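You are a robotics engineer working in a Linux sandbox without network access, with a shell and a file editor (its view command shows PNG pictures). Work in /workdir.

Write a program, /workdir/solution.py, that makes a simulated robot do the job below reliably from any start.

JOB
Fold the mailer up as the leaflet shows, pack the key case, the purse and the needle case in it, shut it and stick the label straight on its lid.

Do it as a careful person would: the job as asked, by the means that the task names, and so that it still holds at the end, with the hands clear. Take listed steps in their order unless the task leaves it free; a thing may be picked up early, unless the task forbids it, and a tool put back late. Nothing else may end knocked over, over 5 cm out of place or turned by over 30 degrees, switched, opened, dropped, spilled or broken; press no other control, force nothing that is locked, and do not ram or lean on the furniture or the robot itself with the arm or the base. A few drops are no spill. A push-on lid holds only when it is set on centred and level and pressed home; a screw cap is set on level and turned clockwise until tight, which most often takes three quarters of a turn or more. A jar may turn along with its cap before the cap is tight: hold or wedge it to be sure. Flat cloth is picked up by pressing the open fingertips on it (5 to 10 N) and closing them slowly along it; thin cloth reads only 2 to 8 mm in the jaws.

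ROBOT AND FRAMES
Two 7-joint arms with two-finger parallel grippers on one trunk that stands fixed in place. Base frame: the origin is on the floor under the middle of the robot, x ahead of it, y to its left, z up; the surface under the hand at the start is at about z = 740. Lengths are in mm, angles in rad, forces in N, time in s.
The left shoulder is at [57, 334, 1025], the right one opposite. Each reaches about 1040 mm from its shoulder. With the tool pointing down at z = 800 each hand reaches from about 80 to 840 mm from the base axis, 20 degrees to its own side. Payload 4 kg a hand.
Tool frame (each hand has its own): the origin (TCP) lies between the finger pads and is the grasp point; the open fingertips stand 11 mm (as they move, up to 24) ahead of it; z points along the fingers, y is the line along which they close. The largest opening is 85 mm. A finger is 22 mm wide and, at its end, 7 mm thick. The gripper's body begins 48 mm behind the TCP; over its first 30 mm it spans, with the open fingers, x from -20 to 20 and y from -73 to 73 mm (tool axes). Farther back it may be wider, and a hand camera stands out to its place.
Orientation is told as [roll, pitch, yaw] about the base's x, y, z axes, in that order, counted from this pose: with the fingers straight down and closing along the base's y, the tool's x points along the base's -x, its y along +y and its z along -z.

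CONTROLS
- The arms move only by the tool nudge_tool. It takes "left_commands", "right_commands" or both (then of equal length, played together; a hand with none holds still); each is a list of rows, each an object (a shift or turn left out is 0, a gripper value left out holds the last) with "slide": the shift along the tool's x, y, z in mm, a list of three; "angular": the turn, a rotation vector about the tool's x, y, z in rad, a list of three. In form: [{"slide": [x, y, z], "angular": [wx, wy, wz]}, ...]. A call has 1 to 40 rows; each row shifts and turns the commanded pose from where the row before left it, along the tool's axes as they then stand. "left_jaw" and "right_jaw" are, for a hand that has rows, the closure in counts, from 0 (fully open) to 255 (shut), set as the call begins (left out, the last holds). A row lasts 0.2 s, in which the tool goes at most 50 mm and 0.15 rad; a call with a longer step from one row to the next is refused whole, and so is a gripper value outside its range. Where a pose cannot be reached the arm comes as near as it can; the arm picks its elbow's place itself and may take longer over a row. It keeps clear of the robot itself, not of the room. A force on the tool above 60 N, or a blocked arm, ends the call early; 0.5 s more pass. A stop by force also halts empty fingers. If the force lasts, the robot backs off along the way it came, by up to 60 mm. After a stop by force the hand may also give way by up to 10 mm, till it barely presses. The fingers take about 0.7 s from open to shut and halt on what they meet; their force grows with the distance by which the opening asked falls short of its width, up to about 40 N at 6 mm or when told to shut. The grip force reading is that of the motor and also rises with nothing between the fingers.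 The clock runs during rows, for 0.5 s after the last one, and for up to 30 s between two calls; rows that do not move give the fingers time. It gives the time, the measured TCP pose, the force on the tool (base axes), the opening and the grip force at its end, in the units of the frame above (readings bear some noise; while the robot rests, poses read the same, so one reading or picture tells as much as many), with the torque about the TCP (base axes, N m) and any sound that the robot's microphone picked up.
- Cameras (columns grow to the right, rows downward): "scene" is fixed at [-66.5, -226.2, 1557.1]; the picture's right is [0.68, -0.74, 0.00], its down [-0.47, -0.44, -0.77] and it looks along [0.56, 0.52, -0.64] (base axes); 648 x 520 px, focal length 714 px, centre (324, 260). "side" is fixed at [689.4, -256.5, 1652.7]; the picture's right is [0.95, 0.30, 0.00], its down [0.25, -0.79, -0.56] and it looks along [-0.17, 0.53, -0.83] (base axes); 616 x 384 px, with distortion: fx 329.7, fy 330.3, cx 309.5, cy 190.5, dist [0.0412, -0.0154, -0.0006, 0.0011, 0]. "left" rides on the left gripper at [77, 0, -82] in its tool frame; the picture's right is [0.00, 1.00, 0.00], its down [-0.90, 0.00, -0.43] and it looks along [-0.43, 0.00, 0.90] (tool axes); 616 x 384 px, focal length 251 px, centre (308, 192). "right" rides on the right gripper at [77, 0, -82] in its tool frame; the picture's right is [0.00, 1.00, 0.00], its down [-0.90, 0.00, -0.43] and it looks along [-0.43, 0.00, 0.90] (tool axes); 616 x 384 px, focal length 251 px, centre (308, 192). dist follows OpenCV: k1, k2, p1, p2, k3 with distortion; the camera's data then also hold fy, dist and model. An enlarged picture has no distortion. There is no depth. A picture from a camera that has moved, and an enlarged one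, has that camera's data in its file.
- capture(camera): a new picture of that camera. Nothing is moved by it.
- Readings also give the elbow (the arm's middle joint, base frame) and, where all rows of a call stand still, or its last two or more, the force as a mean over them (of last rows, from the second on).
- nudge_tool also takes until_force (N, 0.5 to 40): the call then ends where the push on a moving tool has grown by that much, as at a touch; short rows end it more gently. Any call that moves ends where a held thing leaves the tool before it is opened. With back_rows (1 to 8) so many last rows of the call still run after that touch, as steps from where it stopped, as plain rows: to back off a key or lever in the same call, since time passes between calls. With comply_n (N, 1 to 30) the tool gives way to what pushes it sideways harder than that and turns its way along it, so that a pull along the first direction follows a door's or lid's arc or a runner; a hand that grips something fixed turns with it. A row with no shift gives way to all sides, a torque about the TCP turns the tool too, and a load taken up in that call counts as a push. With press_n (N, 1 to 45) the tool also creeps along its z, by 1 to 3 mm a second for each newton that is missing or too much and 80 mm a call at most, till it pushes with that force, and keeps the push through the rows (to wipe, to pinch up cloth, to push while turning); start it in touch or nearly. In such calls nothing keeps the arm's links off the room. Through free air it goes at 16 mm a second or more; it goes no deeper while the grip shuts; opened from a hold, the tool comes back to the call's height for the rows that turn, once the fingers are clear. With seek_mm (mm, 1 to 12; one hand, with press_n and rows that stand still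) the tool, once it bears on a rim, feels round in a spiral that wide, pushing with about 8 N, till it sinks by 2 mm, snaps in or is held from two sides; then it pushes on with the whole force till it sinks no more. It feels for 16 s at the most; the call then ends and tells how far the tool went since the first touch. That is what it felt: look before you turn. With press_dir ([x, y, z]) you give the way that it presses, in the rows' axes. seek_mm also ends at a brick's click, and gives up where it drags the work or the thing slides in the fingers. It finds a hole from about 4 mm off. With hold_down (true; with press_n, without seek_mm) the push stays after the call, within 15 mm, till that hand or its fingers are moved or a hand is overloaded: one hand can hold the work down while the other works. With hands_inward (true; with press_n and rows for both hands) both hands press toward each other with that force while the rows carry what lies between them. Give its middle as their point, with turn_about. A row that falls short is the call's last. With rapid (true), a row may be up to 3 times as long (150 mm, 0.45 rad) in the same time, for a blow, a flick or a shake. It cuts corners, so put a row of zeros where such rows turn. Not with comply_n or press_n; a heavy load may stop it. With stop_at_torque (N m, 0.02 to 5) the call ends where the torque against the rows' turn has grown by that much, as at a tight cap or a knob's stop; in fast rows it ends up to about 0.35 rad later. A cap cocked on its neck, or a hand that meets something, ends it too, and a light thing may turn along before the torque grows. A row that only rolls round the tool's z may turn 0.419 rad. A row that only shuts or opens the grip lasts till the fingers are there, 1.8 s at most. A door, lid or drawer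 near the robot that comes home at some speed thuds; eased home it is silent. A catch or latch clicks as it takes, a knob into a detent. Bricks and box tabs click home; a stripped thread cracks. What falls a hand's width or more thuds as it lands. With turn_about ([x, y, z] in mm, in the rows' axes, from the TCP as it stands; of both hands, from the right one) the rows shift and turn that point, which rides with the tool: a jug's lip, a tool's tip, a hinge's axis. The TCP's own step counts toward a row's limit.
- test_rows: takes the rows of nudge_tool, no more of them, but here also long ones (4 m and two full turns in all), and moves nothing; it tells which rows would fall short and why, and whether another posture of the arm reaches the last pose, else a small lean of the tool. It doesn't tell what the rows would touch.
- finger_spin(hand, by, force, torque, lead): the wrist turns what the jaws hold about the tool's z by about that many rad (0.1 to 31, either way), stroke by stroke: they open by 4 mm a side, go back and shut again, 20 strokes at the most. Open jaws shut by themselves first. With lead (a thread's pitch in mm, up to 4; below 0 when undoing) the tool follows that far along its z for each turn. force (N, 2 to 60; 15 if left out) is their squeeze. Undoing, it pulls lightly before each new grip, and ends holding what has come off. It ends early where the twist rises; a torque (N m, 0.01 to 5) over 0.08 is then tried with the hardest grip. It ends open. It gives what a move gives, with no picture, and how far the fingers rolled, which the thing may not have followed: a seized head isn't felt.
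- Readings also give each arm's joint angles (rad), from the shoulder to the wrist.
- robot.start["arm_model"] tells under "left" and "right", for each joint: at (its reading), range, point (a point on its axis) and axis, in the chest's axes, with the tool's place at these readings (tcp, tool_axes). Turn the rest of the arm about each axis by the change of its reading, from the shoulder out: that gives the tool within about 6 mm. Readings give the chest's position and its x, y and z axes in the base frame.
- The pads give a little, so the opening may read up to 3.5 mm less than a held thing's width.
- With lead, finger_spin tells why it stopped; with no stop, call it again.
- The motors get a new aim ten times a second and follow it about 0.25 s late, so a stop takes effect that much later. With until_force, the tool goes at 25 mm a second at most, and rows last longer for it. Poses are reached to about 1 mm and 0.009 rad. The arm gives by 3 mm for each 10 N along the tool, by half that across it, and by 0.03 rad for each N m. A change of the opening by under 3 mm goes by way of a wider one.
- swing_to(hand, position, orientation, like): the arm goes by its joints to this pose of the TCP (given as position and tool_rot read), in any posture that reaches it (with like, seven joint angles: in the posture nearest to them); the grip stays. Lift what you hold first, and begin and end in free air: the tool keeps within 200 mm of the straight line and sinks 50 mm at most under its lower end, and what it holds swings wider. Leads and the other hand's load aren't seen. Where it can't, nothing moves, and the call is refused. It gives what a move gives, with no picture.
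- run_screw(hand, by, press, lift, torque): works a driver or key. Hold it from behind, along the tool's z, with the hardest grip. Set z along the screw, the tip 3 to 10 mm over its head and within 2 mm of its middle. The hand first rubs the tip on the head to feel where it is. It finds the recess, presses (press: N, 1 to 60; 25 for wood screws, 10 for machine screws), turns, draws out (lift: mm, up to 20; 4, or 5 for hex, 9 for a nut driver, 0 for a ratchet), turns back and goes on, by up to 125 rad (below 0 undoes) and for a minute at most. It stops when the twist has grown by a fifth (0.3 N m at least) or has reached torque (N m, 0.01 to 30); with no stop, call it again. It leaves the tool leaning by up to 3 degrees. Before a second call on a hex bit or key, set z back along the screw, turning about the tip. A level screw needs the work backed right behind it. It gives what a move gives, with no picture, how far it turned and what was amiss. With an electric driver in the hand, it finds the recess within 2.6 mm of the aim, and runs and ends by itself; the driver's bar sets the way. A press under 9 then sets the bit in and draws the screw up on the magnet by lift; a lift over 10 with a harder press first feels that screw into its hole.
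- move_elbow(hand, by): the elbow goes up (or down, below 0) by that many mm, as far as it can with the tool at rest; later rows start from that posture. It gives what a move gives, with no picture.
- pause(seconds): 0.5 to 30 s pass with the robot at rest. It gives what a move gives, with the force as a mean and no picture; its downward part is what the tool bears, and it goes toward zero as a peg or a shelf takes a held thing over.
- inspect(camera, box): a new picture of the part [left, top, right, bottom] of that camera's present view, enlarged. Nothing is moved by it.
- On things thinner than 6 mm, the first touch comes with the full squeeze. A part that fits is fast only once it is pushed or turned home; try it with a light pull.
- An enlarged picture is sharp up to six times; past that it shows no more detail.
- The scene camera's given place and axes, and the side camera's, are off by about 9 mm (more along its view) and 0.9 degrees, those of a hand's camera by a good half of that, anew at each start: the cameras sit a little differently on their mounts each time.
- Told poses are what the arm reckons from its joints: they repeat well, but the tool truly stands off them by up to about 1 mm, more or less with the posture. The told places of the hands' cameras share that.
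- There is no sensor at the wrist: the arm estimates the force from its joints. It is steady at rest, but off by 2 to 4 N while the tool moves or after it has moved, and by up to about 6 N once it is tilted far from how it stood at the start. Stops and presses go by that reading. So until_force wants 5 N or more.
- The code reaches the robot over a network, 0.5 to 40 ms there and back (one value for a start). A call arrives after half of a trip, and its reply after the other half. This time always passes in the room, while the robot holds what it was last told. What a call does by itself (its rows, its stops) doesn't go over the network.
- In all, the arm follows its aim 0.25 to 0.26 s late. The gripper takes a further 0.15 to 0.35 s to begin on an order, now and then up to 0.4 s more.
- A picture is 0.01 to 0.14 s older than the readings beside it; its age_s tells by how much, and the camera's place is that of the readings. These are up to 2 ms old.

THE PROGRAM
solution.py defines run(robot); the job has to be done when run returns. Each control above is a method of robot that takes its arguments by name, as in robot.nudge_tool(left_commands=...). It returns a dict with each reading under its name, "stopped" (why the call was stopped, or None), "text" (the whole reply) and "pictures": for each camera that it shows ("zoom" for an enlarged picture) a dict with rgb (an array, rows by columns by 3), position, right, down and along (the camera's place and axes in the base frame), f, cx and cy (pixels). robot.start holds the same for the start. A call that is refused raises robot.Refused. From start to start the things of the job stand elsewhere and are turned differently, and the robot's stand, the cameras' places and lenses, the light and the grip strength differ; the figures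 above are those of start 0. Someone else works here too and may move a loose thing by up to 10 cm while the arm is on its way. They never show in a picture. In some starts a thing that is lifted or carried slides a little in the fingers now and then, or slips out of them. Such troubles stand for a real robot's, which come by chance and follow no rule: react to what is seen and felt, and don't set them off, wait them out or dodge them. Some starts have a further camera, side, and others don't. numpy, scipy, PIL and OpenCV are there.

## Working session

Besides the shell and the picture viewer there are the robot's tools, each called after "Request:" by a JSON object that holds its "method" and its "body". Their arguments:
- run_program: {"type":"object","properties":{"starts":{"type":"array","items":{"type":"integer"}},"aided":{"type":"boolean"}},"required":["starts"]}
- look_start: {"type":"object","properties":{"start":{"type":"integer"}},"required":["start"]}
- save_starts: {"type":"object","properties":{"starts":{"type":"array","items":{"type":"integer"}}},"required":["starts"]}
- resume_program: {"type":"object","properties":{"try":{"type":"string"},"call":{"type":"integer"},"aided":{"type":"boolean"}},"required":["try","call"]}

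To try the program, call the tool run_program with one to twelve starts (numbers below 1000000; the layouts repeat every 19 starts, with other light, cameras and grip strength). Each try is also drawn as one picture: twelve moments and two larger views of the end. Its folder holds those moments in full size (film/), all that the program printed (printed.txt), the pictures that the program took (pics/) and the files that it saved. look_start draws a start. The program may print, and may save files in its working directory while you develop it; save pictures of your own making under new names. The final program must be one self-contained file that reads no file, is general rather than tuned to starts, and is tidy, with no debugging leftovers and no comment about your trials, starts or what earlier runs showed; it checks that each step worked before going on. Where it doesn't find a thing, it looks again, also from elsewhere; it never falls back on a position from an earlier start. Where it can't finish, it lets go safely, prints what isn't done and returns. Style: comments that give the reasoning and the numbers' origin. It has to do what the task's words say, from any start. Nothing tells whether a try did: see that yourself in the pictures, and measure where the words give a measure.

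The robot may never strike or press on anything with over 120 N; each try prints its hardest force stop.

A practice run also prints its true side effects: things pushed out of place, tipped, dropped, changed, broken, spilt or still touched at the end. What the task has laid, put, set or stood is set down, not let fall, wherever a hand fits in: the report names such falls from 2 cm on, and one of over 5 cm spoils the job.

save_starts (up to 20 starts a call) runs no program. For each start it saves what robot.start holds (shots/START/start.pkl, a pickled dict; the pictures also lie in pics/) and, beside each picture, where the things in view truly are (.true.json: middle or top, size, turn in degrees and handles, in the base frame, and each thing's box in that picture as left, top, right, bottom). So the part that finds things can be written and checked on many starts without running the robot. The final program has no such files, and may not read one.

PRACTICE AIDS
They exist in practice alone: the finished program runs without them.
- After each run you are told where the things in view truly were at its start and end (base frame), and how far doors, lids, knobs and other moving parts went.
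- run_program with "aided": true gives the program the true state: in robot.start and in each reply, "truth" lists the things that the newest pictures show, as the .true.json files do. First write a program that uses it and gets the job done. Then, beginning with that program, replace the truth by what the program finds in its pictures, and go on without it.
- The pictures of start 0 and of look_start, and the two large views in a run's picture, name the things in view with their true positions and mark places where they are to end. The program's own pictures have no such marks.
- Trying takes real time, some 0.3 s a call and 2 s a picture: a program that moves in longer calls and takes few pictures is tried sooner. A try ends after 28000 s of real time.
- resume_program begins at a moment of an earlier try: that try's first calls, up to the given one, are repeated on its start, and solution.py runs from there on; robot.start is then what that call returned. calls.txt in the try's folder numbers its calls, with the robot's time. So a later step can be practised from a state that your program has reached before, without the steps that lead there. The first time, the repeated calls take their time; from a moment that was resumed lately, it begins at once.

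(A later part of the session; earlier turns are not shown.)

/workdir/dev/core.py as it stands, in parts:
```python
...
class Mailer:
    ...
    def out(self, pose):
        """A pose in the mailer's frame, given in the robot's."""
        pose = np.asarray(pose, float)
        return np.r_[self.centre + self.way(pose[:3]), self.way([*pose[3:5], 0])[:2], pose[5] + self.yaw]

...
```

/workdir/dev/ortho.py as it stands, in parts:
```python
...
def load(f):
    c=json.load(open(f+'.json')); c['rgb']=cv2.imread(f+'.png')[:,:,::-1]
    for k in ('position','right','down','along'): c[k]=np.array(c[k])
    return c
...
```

View /workdir/tmp/m.png

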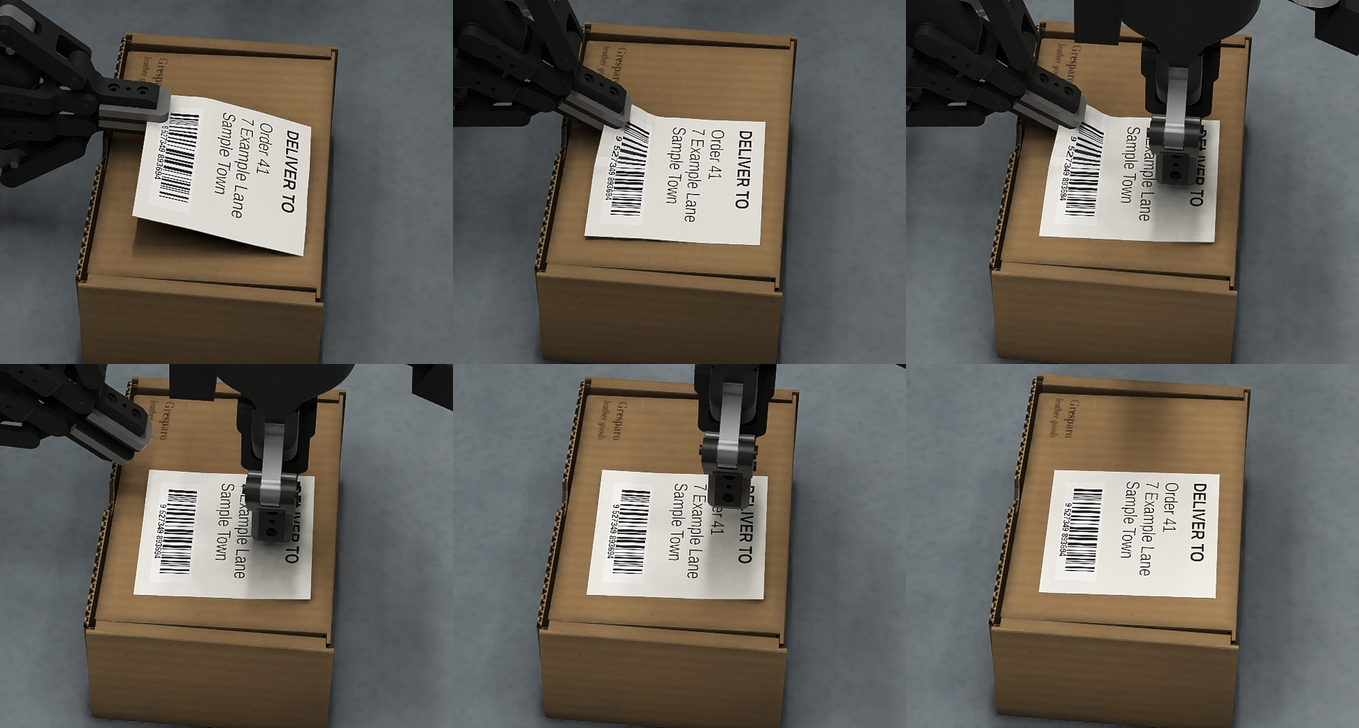

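View /workdir/runs/061_start12/film.png

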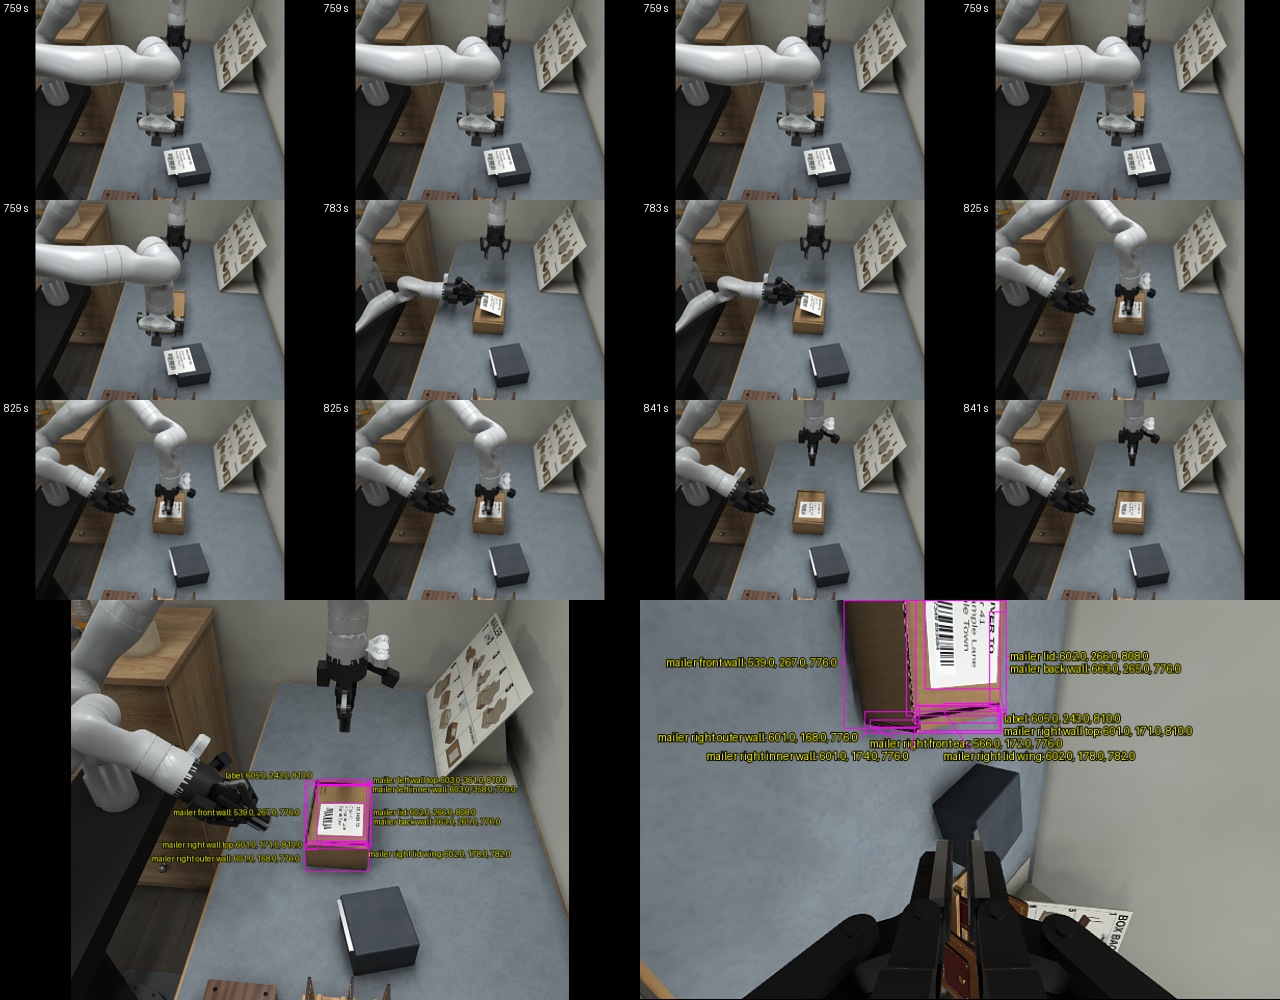

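```bash
cd /workdir; cat dev/ortho.py; cat dev/kin.py; cat dev/chk.py; ls runs/061_start12/pics | head -8; cat runs/061_start12/pics/$(ls runs/061_start12/pics | grep json | head -1) | head -c 900; python -c "
import pickle
for n in range(19):
    s=pickle.load(open(f'shots/{n}/start.pkl','rb')); p=s['pictures']
    c=p['scene']; print(n,list(p),[round(x) for x in c['position']],c['rgb'].shape[:2],round(c['f']),'dist' in c, round(p['left']['f']),p['left']['rgb'].shape[:2],'dist' in p['left'],[round(x) for x in s['left_position']],[round(x) for x in s['right_position']])
"
```

```text
import json,cv2,numpy as np,sys
def load(f):
    c=json.load(open(f+'.json')); c['rgb']=cv2.imread(f+'.png')[:,:,::-1]
    for k in ('position','right','down','along'): c[k]=np.array(c[k])
    return c
def proj(c,P):
    d=P-c['position']; z=d@c['along']
    return np.stack([c['cx']+c['f']*(d@c['right'])/z,c['cy']+c['f']*(d@c['down'])/z],-1)
def ortho(c,o,U,Vv,ur,vr,s):
    u=np.arange(ur[0],ur[1],1/s); v=np.arange(vr[1],vr[0],-1/s)
    P=o+u[None,:,None]*U+v[:,None,None]*Vv
    m=proj(c,P).astype(np.float32)-.5
    return cv2.remap(np.ascontiguousarray(c['rgb']),m[...,0],m[...,1],cv2.INTER_CUBIC)
def grid(im,ur,vr,s,st=20):
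    im=im.copy()
    for u in range(int(np.ceil(ur[0]/st)*st),int(ur[1]),st):
        x=int((u-ur[0])*s); ov=im.copy(); cv2.line(ov,(x,0),(x,im.shape[0]),(0,255,255),1); im=cv2.addWeighted(im,.75,ov,.25,0); cv2.putText(im,str(u),(x+1,10),0,.35,(255,255,0),1)
    for v in range(int(np.ceil(vr[0]/st)*st),int(vr[1]),st):
        y=int((vr[1]-v)*s); ov=im.copy(); cv2.line(ov,(0,y),(im.shape[1],y),(0,255,255),1); im=cv2.addWeighted(im,.75,ov,.25,0); cv2.putText(im,str(v),(0,y-1),0,.35,(255,255,0),1)
    return im
import numpy as np,pickle,json,glob
from scipy.spatial.transform import Rotation as Rot
R0=np.diag([-1.,1,-1])
def rv(w):
    t=np.linalg.norm(w)
    if t<1e-12: return np.eye(3)
    k=w/t; K=np.array([[0,-k[2],k[1]],[k[2],0,-k[0]],[-k[1],k[0],0]]); return np.eye(3)+np.sin(t)*K+(1-np.cos(t))*K@K
class Arm:
    def __init__(s,m,chest):
        s.q0=np.array(m['at']); s.pt=np.array(m['point'])+chest; s.ax=np.array(m['axis']); s.ax/=np.linalg.norm(s.ax,axis=1)[:,None]
        s.tcp=np.array(m['tcp'])+chest; s.R=Rot.from_matrix(np.array(m['tool_axes']).T).as_matrix(); s.lim=np.array(m['range']); s.q=s.q0.copy()
    def fk(s,q):
        R=np.eye(3); t=np.zeros(3); P=[];A=[]
        for i in range(7):
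            p=R@s.pt[i]+t; a=R@s.ax[i]; P.append(p);A.append(a)
            Q=rv(a*(q[i]-s.q0[i])); R=Q@R; t=Q@(t-p)+p
        return R@s.tcp+t,R@s.R,np.array(P),np.array(A)
    def ik(s,p,R,q=None,it=30):
        q=(s.q if q is None else q).copy()
        for k in range(it):
            x,Q,P,A=s.fk(q); e=np.r_[(p-x)/300,Rot.from_matrix(R@Q.T).as_rotvec()]
            if np.abs(e).max()<2e-4 and k>2: break
            J=np.vstack([np.cross(A,x-P).T/300,A.T]); free=np.ones(7)
            for _ in range(3):
                Jf=J*free; Ji=Jf.T@np.linalg.inv(Jf@Jf.T+1e-4*np.eye(6)); n=np.zeros(7); n[2]=-.1*q[2] if k<3 else 0
                dq=Ji@e+(np.eye(7)-Ji@Jf)@(n*free); dq*=min(1,.3/np.abs(dq).max().clip(1e-9))
                bad=((q+dq<s.lim[:,0])&(q<=s.lim[:,0]+1e-6))|((q+dq>s.lim[:,1])&(q>=s.lim[:,1]-1e-6))
                if not (bad&(free>0)).any(): break
                free[bad]=0
            q=np.clip(q+dq*free,s.lim[:,0],s.lim[:,1])
        x,Q,P,A=s.fk(q); return q,np.linalg.norm(p-x),Rot.from_matrix(R@Q.T).magnitude()
def hand_boxes(w):
    "centre, half size, rotation in the tool frame for opening w"
    I=np.eye(3); y=w/2+5.5; s=(y-13.2+12.4)/66.6; tip=24-66.6*(1-np.sqrt(1-min(((w/2-1.5+13.2-0)/66.6),.99)**2))*0
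    tip=24-13*(w/85)**2.2; B=[]
    for g in(-1,1):
        B.append(([0,g*(w/2+3.2),tip-18.5],[11,3.2,18.5],I)); B.append(([0,g*(w/2+9.5),tip-24],[7,3.2,17.5],I))
        def link(a,b,hx,hy):
            a=np.array([0,g*a[0],a[1]]);b=np.array([0,g*b[0],b[1]]); z=b-a; L=np.linalg.norm(z); z=z/L; x=np.array([1.,0,0]); B.append(((a+b)/2,[hx,hy,L/2+hy*.8],np.stack([x,np.cross(z,x),z],1)))
        f=w/85
        link((w/2+6,tip-44),(w/2+25,tip-51),13,6.5)
        link((w/2+25,tip-51),(54+8*f,-64-24*f),14,6.5)
        link((w/2+6+4,tip-44-14*(1-f)-8*f),(13,-77),19.5,5.5)
    B+=[([0,0,-78],[12,40,28],I),([0,0,-140],[36,36,36],I),([-42.5,0,-103],[11.5,17,19],I),([81,0,-100],[13,14,13],rv(np.array([0,-.44,0]))),([54,0,-120],[20,6,5],rv(np.array([0,-.44,0]))),([56,0,-153],[22,45,13],I),([0,0,-245],[42,42,70],I)]
    return [(np.array(c,float),np.array(h,float),R) for c,h,R in B]
_G=np.array([[a,b,c] for a in(-1,0,1) for b in(-1,0,1) for c in(-1,-.5,0,.5,1)])
def hand_pts(w): return np.vstack([c+(_G*h)@R.T for c,h,R in hand_boxes(w)])
def hand_dist(P,p,R,w):
    L=(P-p)@R; d=1e9
    for c,h,Q in hand_boxes(w): d=min(d,np.linalg.norm(np.maximum(np.abs((L-c)@Q)-h,0),axis=1).min())
    return d
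class Refused(Exception): pass
class Fake:
    "kinematics only"
    Refused=Refused
    def __init__(s,n):
        s.start=pickle.load(open(f'/workdir/shots/{n}/start.pkl','rb')); T={}
        for f in glob.glob(f'/workdir/shots/{n}/pics/*.true.json'):
            for t in json.load(open(f))['things']: T[t['name']]=t
        s.start['truth']=list(T.values()); s.H=('left','right'); s.t=0; s.n=0
        s.arm={h:Arm(s.start['arm_model'][h],np.array(s.start['chest position'])) for h in s.H}
        s.cmd={h:s.arm[h].fk(s.arm[h].q)[:2] for h in s.H}; s.w={h:85. for h in s.H}
    def reply(s):
        r={'stopped':None,'text':'','t':s.t,'truth':s.start['truth'],'pictures':dict(s.start['pictures'],zoom=s.start['pictures']['scene'])}
        for h in s.H:
            p,R=s.cmd[h]; r.update({h+'_position':list(p),h+'_tool_rot':list(Rot.from_matrix(R@R0.T).as_euler('xyz')),h+'_contact_force':[0,0,0],h+'_grip_width':s.w[h],h+'_joint angles':list(s.arm[h].q),h+'_wrist_torque':[0,0,0],h+'_grasp_force':0})
        return r
    def nudge_tool(s,**k):
        s.n+=1; bad={}; dm=1e9
        for h in s.H:
            if h+'_jaw' in k and h+'_commands' in k: s.w[h]=max(0,85.3-.336*k[h+'_jaw'])
        N=len(k.get('left_commands') or k.get('right_commands'))
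        for i in range(N):
            for h in s.H:
                if h+'_commands' not in k: continue
                r=k[h+'_commands'][i]; p,R=s.cmd[h]; p=p+R@np.array(r.get('slide',[0,0,0.])); R=R@rv(np.array(r.get('angular',[0,0,0.]),float)); s.cmd[h]=p,R
                a=s.arm[h]; a.q,e,g=a.ik(p,R)
                if (e>2 or g>.02) and h not in bad: bad[h]=(i,round(e),round(g,2),np.round(a.q,2))
            p,R=s.cmd['left']; dm=min(dm,hand_dist(p+hand_pts(s.w['left'])@R.T,*s.cmd['right'],s.w['right']))
        if bad: print('!! call',s.n,'short',bad)
        if dm<20: print('!! call',s.n,'hands %.0f mm apart'%dm)
        s.t+=.2*N+.5; return s.reply()
    def pause(s,seconds): s.t+=seconds; return s.reply()
    def capture(s,camera): return s.reply()
    def inspect(s,camera,box): return s.reply()
import sys; sys.path[:0]=['/workdir/dev','/workdir']
import numpy as np, pickle, kin, cv2
from core import *
ST=pickle.load(open('/workdir/shots/12/start.pkl','rb'))
def _samples():
    S={}
    for n,p in PANELS.items():
        q=np.array(p[3],np.float32); pts=[]
        for a,b in zip(q,np.roll(q,-1,0)): pts+=list(np.linspace(a,b,int(np.linalg.norm(b-a)/3)+2))
        lo,hi=q.min(0),q.max(0)
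        pts+=[(u,v) for u in np.arange(lo[0],hi[0],5) for v in np.arange(lo[1],hi[1],5) if cv2.pointPolygonTest(q,(float(u),float(v)),False)>0]
        S[n]=np.c_[np.array(pts),np.zeros(len(pts))]
    return S
S=_samples()
PART=['pad','backing','link1','link2','knuckle']*2+['palm','cyl','backbox','camera','cambar','vision','wrist']
def clear(pose,w,ang,skip=()):
    "per panel: clearance and hand part; the pads and backing are left out for panels in skip"
    F=panel_frames(ang); R=axes_of(pose); p=tcp_of(pose); out={}; B=kin.hand_boxes(w)
    for n,(A,t) in F.items():
        L=(S[n]@A.T+t-p)@R; best=(1e9,'')
        if np.linalg.norm(L-[0,0,-80],axis=1).min()>200: continue
        for (c,h,Q),nm in zip(B,PART):
            if n in skip and nm in('pad','backing'): continue
            e=np.abs((L-c)@Q)-h; d=(np.linalg.norm(np.maximum(e,0),axis=1)+np.minimum(e.max(1),0)).min()-1.5
            best=min(best,(d,nm))
        out[n]=best
    z=[((p+(c+(kin._G*h)@Q.T)@R.T)[:,2].min(),nm) for (c,h,Q),nm in zip(B,PART) if nm not in('pad','backing')]; out['table']=min(z)
    return out
def check(tag,hand,seq,other=None,skip=(),oskip=('bottom',),places=((400,260),(470,260),(440,200),(440,330)),lim=8,w=0,ow=0):
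    "seq: list of (pose, angles[, width[, other pose]]) in the mailer frame"
    worst={}; dense=[]
    seq=[(np.array(s[0],float),s[1],s[2] if len(s)>2 else w,np.array(s[3],float) if len(s)>3 else other) for s in seq]
    for i,(a,b) in enumerate(zip(seq,seq[1:]+seq[-1:])):
        n=max(1,int(max(np.linalg.norm(a[0][:3]-b[0][:3])/12,np.abs(a[0][3:]-b[0][3:]).max()/8)))
        for f in np.arange(n)/n:
            dense.append((i+f,a[0]+f*(b[0]-a[0]),{k:a[1].get(k,0)*(1-f)+f*b[1].get(k,0) for k in PANELS},a[2]*(1-f)+f*b[2],None if a[3] is None else a[3]+f*(b[3]-a[3])))
    def note(k,d,nm,i):
        if d<worst.get(k,(1e9,))[0]: worst[k]=(round(d),nm,round(i,1))
    for i,pose,ang,ww,o in dense:
        for n,(d,nm) in clear(pose,ww,ang,skip).items(): note(n,d,nm,i)
        if o is not None:
            for n,(d,nm) in clear(o,ow,ang,oskip).items(): note('O:'+n,d,nm,i)
            note('hands',min(kin.hand_dist(tcp_of(pose)+kin.hand_pts(ww)@axes_of(pose).T,tcp_of(o),axes_of(o),ow),kin.hand_dist(tcp_of(o)+kin.hand_pts(ow)@axes_of(o).T,tcp_of(pose),axes_of(pose),ww))-10,'',i)
    msg=' '.join('%s:%d(%s@%s)'%(k,*v) for k,v in worst.items() if v[0]<lim)
    for c in places:
        m=Mailer([*c,740],-90)
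        for h,ps in ((hand,[(d[0],d[1]) for d in dense]),([x for x in HANDS if x!=hand][0],[(d[0],d[4]) for d in dense[::4] if d[4] is not None])):
            if not ps: continue
            arm=kin.Arm(ST['arm_model'][h],np.array(ST['chest position'])); s=pose_from(*arm.fk(arm.q)[:2],90)
            mid=np.r_[450,330 if h=='left' else 100,950,0,0,90]; bad=[]
            for q in list(np.linspace(s,mid,8))+list(np.linspace(mid,m.out(ps[0][1]),14)): arm.q=arm.ik(tcp_of(q),axes_of(q))[0]
            for i,q in ps:
                q=m.out(q); arm.q,e,g=arm.ik(tcp_of(q),axes_of(q))
                if e>1.5 or g>.01: bad.append((round(i,1),e,[j+1 for j in range(7) if min(arm.q[j]-arm.lim[j,0],arm.lim[j,1]-arm.q[j])<1e-3]))
            if bad: msg+=' | REACH %s %s @%s..%s %.0fmm J%s'%(h,c,bad[0][0],bad[-1][0],max(b[1] for b in bad),max(bad,key=lambda b:b[1])[2])
    print(tag,'->',msg or 'ok')
501_right.json
501_right.png
502_scene.json
502_scene.png
503_left.json
503_left.png
504_right.json
504_right.png
{"position": [586.2, -67.0, 1000.6], "right": [-0.9996, 0.0308, 0.0059], "down": [0.0285, 0.812, 0.5829], "along": [0.0132, 0.5828, -0.8126], "f": 250.8, "cx": 308.0, "cy": 192.0, "age_s": 0.032}0 ['scene', 'right', 'left', 'side'] [-66, -226, 1557] (520, 648) 714 False 251 (384, 616) False [424, 642, 984] [373, 50, 990]
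1 ['scene', 'right', 'left', 'side'] [599, -416, 1472] (520, 648) 609 False 251 (384, 616) False [456, 479, 1029] [375, 16, 1035]
2 ['scene', 'right', 'left', 'side'] [57, 844, 1660] (520, 648) 637 False 251 (384, 616) False [484, 589, 1038] [376, 0, 1054]
3 ['scene', 'right', 'left', 'side'] [-105, -181, 1523] (520, 648) 714 False 251 (384, 616) False [423, 618, 1018] [369, 74, 992]
4 ['scene', 'right', 'left', 'side'] [530, -389, 1505] (520, 648) 622 False 251 (384, 616) False [395, 605, 1069] [374, 37, 1058]
5 ['scene', 'right', 'left', 'side'] [718, -287, 1490] (520, 648) 500 False 251 (384, 616) False [442, 586, 1085] [373, 52, 1063]
6 ['scene', 'right', 'left', 'side'] [156, 790, 1694] (520, 648) 567 False 251 (384, 616) False [439, 485, 1063] [371, 57, 1014]
7 ['scene', 'right', 'left', 'side'] [6, -320, 1426] (520, 648) 680 False 251 (384, 616) False [447, 605, 1041] [374, 38, 990]
8 ['scene', 'right', 'left', 'side'] [802, -648, 2235] (520, 648) 714 False 251 (384, 616) False [507, 556, 986] [374, 36, 990]
9 ['scene', 'right', 'left', 'side'] [399, -750, 1645] (520, 648) 714 False 251 (384, 616) False [387, 550, 995] [375, 34, 976]
10 ['scene', 'right', 'left', 'side'] [748, -421, 1429] (520, 648) 514 False 251 (384, 616) False [344, 520, 1075] [376, 0, 1026]
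11 ['scene', 'right', 'left', 'side'] [822, -474, 1836] (520, 648) 676 False 251 (384, 616) False [474, 584, 1003] [374, 43, 991]
12 ['scene', 'right', 'left', 'side'] [633, -414, 1500] (520, 648) 596 False 251 (384, 616) False [478, 581, 1006] [370, 68, 1003]
13 ['scene', 'right', 'left', 'side'] [707, -377, 1559] (520, 648) 531 False 251 (384, 616) False [432, 456, 1061] [374, 42, 1070]
14 ['scene', 'right', 'left', 'side'] [634, -511, 1400] (520, 648) 630 False 251 (384, 616) False [454, 622, 984] [370, 63, 956]
15 ['scene', 'right', 'left', 'side'] [328, -394, 1408] (520, 648) 694 False 251 (384, 616) False [497, 554, 1013] [376, 22, 1067]
16 ['scene', 'right', 'left', 'side'] [108, -700, 1543] (520, 648) 714 False 251 (384, 616) False [436, 540, 1086] [374, 39, 1058]
17 ['scene', 'right', 'left', 'side'] [13, 886, 1626] (520, 648) 539 False 251 (384, 616) False [486, 573, 1029] [373, 47, 1066]
18 ['scene', 'right', 'left', 'side'] [-32, -264, 1943] (520, 648) 714 False 251 (384, 616) False [375, 528, 1006] [376, 24, 1025]
```

```bash
cd /workdir; cat > tmp/top.py <<'EOF'
import pickle,cv2,numpy as np,sys
from PIL import Image
def proj(c,P):
    d=P-np.array(c['position']); z=d@np.array(c['along']); x=d@np.array(c['right'])/z; y=d@np.array(c['down'])/z
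    if 'dist' in c:
        k1,k2,p1,p2,k3=c['dist'][:5]; r=x*x+y*y; g=1+k1*r+k2*r*r+k3*r**3
        x,y=x*g+2*p1*x*y+p2*(r+2*x*x),y*g+p1*(r+2*y*y)+2*p2*x*y
    return np.stack([c['cx']+c['f']*x,c['cy']+c.get('fy',c['f'])*y],-1),z
s=0.36; out=[]
for n in map(int,sys.argv[1:]):
    p=pickle.load(open(f'shots/{n}/start.pkl','rb'))['pictures']
    y=np.arange(860,-330,-1/s); x=np.arange(1080,130,-1/s); P=np.stack(np.broadcast_arrays(x[:,None],y[None],740.),-1)
    best=None
    for k in ('side','scene'):
        m,z=proj(p[k],P); m=m.astype(np.float32)-.5
        im=cv2.remap(np.ascontiguousarray(p[k]['rgb']),m[...,0],m[...,1],cv2.INTER_LINEAR); ok=(im.sum(2)>0)*(-p[k]['along'][2])
        if best is None: best,q=im,ok
        else: best[ok>q]=im[ok>q]
    im=((best/255.)**.7*255).astype(np.uint8)
    for X in range(200,1100,200): cv2.line(im,(0,int((1080-X)*s)),(im.shape[1],int((1080-X)*s)),(0,255,255),1) if 0 else [cv2.circle(im,(int((860-Y)*s),int((1080-X)*s)),2,(0,255,255),-1) for Y in range(-200,900,200)]
    cv2.putText(im,str(n),(4,22),0,.8,(255,255,0),2); out.append(im)
while len(out)%4: out.append(out[0]*0)
Image.fromarray(np.vstack([np.hstack(out[i:i+4]) for i in range(0,len(out),4)])).save('tmp/m.png')
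EOF
python tmp/top.py 0 1 2 3 4 5 6 7 8 9 10 11; cp tmp/m.png tmp/m2.png; python tmp/top.py 12 13 14 15 16 17 18
```

```text
(no output)
```

View /workdir/tmp/m2.png

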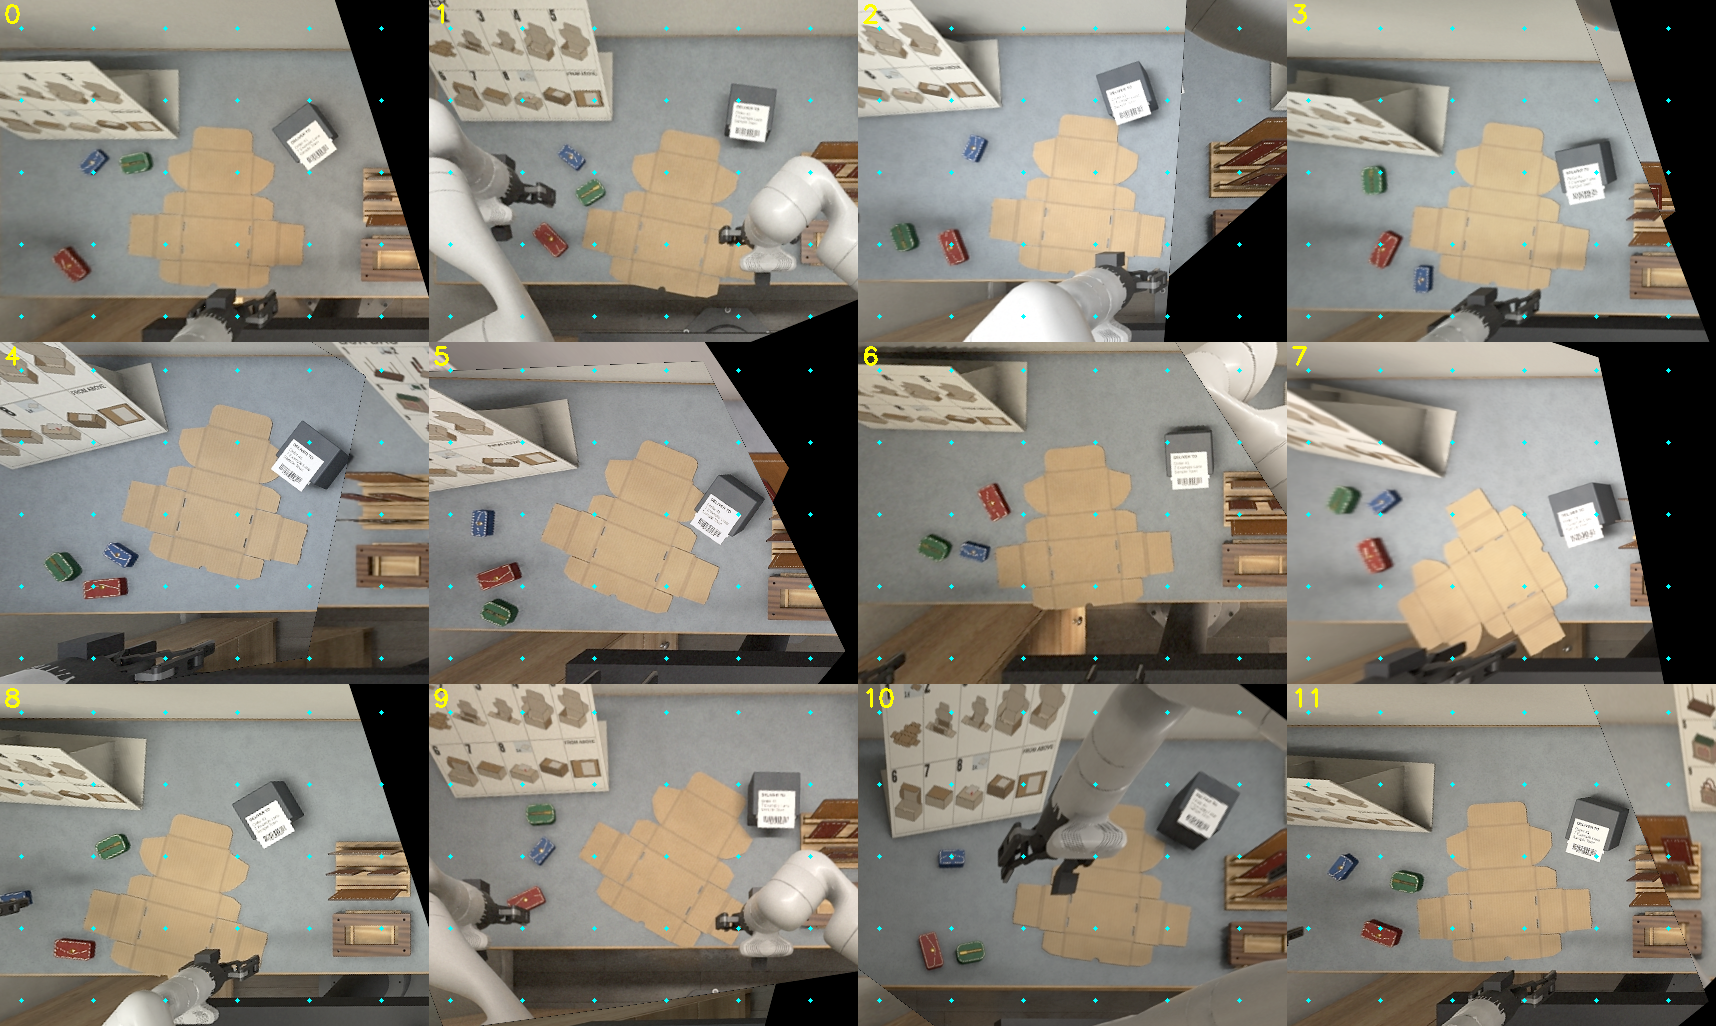

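View /workdir/tmp/m.png

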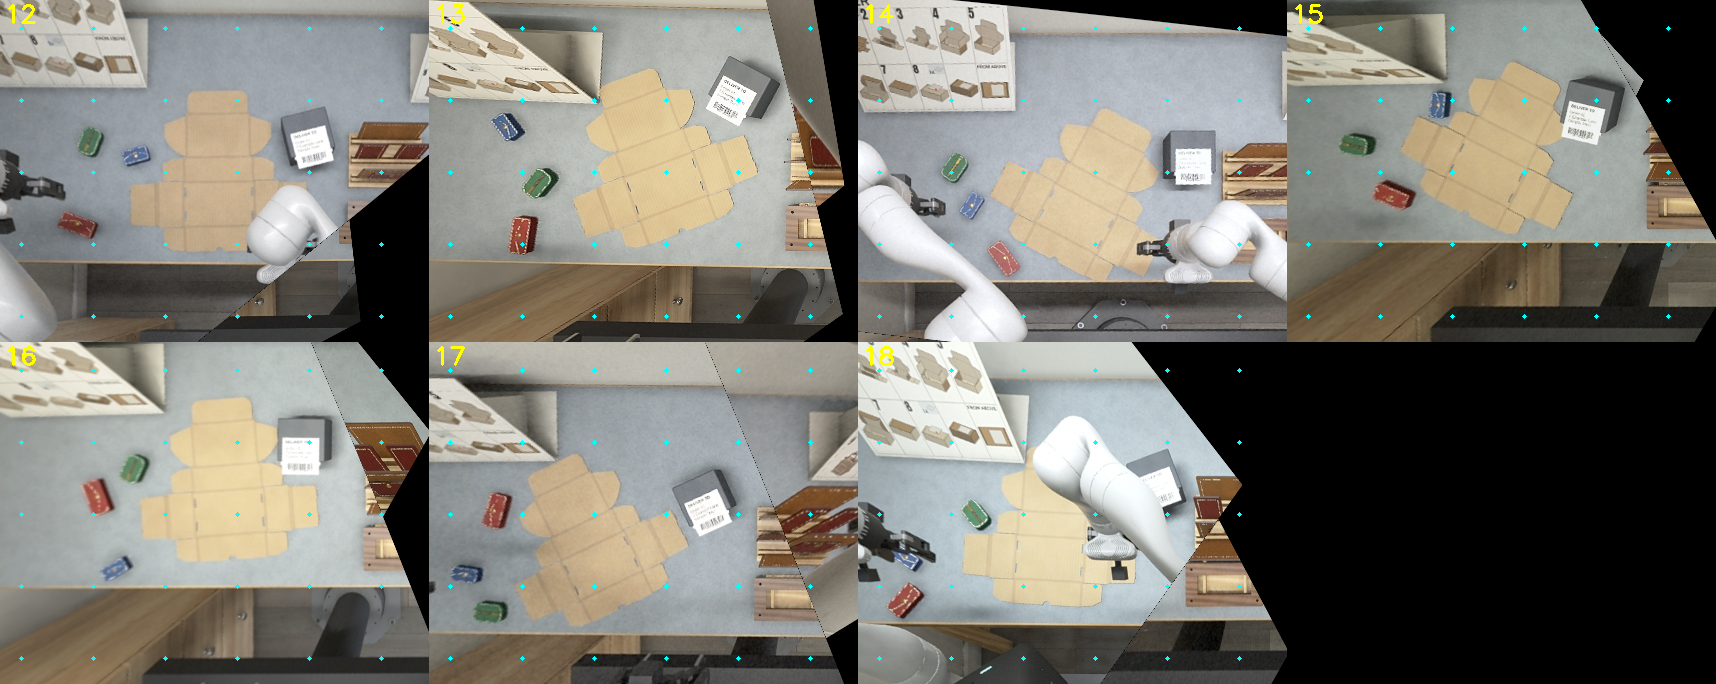

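```bash
cd /workdir; ls runs/038_start12/*.png | xargs -n1 basename | tr '\n' ' '; echo; ls runs/029_start12/*.png | xargs -n1 basename | tr '\n' ' '; echo;  ls runs/027_start12/*.png | xargs -n1 basename | tr '\n' ' '; echo; ls runs/049_start12/*.png | xargs -n1 basename | tr '\n' ' '; echo; for r in 027 029 038 039 041 049; do echo "== $r"; sed -n '/^def run/,$p' runs/${r}_start12/solution.py; done
```

```text
film.png v00_begin_left.png v00_begin_right.png v00_begin_scene.png v01_swung_right.png v02_pressed_right.png v03_loosened_right.png v04_locked_right.png v04_locked_scene.png v05_before_left.png v06_prised_left.png v07_hooked_left.png v08_outer_up_left.png v09_outer_free_left.png v10_under_left.png v11_curl_left.png v12_w14.3_left.png v13_swung_left.png v14_pressed_left.png v15_loosened_left.png v16_locked_left.png v16_locked_scene.png v17_walls_done_left.png v17_walls_done_scene.png 
a.png b.png film.png v00_begin_left.png v00_begin_right.png v00_begin_scene.png v01_want_50_left.png v01_want_50_right.png v02_want_100_left.png v02_want_100_right.png v03_want_150_left.png v03_want_150_right.png v04_left_back_ear_left.png v04_left_back_ear_right.png v05_want_37_left.png v05_want_37_right.png v06_want_97_left.png v06_want_97_right.png v07_want_150_left.png v07_want_150_right.png v08_left_front_ear_left.png v08_left_front_ear_right.png v09_want_50_left.png v09_want_50_right.png v10_want_110_left.png v10_want_110_right.png v11_want_150_left.png v11_want_150_right.png v12_right_back_ear_left.png v12_right_back_ear_right.png v13_want_38_left.png v13_want_38_right.png v14_want_98_left.png v14_want_98_right.png v15_want_150_left.png v15_want_150_right.png v16_right_front_ear_left.png v16_right_front_ear_right.png v17_before_left.png v17_before_right.png v17_before_scene.png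 v18_prised_left.png v18_prised_right.png v18_prised_scene.png v19_hooked_left.png v19_hooked_right.png v19_hooked_scene.png v20_outer_up_left.png v20_outer_up_right.png v20_outer_up_scene.png v21_outer_free_left.png v21_outer_free_right.png v21_outer_free_scene.png v22_under_left.png v22_under_right.png v22_under_scene.png v23_curl_65_left.png v23_curl_65_right.png v23_curl_65_scene.png v24_curl_95_left.png v24_curl_95_right.png v24_curl_95_scene.png v25_curl_130_left.png v25_curl_130_right.png v25_curl_130_scene.png v26_curl_141_w43.9_left.png v26_curl_141_w43.9_right.png v26_curl_141_w43.9_scene.png v27_curl_153_w35.4_left.png v27_curl_153_w35.4_right.png v27_curl_153_w35.4_scene.png v28_curl_168_w24.5_left.png v28_curl_168_w24.5_right.png v28_curl_168_w24.5_scene.png v29_curl_180_w10.9_left.png v29_curl_180_w10.9_right.png v29_curl_180_w10.9_scene.png v30_open_left.png v30_open_right.png v30_open_scene.png v31_done_left.png v31_done_right.png v31_done_scene.png 
a.png film.png v00_begin_left.png v00_begin_right.png v00_begin_scene.png v01_held_left.png v01_held_right.png v01_held_scene.png v02_75_left.png v02_75_right.png v02_75_scene.png v03_115_left.png v03_115_right.png v03_115_scene.png v04_147_left.png v04_147_right.png v04_147_scene.png v05_back_done_left.png v05_back_done_right.png v05_back_done_scene.png 
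film.png v00_begin_left.png v00_begin_right.png v00_begin_scene.png v01_holding_left.png v01_holding_right.png v02_crease_left.png v02_crease_right.png v03_crease_left.png v03_crease_right.png v04_crease_left.png v04_crease_right.png v05_set_left.png v05_set_right.png v06_47_70_left.png v06_47_70_right.png v07_49_90_left.png v07_49_90_right.png v08_49_115_left.png v08_49_115_right.png v09_60_114_left.png v09_60_114_right.png v10_70_108_left.png v10_70_108_right.png v11_82_left.png v11_82_right.png v12_pressed_left.png v12_pressed_right.png v13_free_left.png v13_free_right.png v14_later_left.png v14_later_right.png v14_later_scene.png 
== 027
def run(robot):
    j=begin(robot); m=j.mailer
    j.holder='right',j.arms.pose('right')[:2]
    j.arms.aim['right']=j.arms.pose('right',180); j.arms.aim['left']=j.arms.pose('left',90)
    j.go('left', [raised(j.where('left'), 40), (30, 255, 245, 0, -12, 90)])
    j.back_over()
    j.eyes.zoom('scene',j.mailer.centre+[0,0,60],500,'a')
== 029
def run(robot):
    j=begin(robot); m=j.mailer
    m.angles['front']=87
    j.arms.aim['right']=j.arms.pose('right',180); j.arms.aim['left']=j.arms.pose('left',90)
    j.go('left',[(-220,180,240,0,0,90)])
    j.ears('left')
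    j.let_go()
    j.ears('right')
    j.eyes.zoom('scene',m.centre+[0,0,60],500,'a')
    j.side_wall('right')
    j.park('right')
    j.eyes.zoom('scene',m.centre+[0,0,60],500,'b')
== 038
def run(robot):
    j=begin(robot); m=j.mailer; arms=j.arms
    arms.aim['right']=arms.pose('right',0); arms.aim['left']=arms.pose('left',90)
    j.holder='left',arms.pose('left')[:2]
    j.lock('right')
    j.let_go()
    j.park('left',90); j.park('right',HOLD_IN['right'][5]); j.hold('right',HOLD_IN['right'])
    j.side_wall('left')
    j.let_go(); j.park('right'); j.park('left')
    j.eyes.look(m,'scene','walls done',('left',))
    level=5
    for n in ('key case','purse','needle case'): level=j.pack(n,level)
    j.wings()
    j.shut()
== 039
def run(robot):
    j=begin(robot); m=j.mailer; arms=j.arms
    arms.aim['right']=arms.pose('right',-90); arms.aim['left']=arms.pose('left',0)
    m.angles['back']=86.1
    level=5
    for n in ('key case','purse','needle case'): level=j.pack(n,level)
    j.wings()
    j.shut()
== 041
def run(robot):
    j=begin(robot); m=j.mailer; arms=j.arms; j.eyes.watch=1
    arms.aim['right']=arms.pose('right',0); arms.aim['left']=arms.pose('left',0)
    m.angles['back']=86.1; j.eyes.look(m,'left','again',('right',))
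    j.lower(86.1,49)
    j.shut()
== 049
def run(robot):
    j=begin(robot); m=j.mailer; arms=j.arms
    m.angles['back']=88
    arms.aim['right']=arms.pose('right',0); arms.aim['left']=arms.pose('left',0)
    at={h:j.where(h) for h in HANDS}
    j.both({h:[p+vec(SIDE[h]*110,0,0,0,0,0), p+vec(SIDE[h]*170,0,110,0,0,0)] for h,p in at.items()},speed=150)
    arms.swing('left',m.out(vec(-240,-10,220,-10,0,90)),[-0.3,0.8,0,1.1,0,1.25,0.3])
    j.shut()
```

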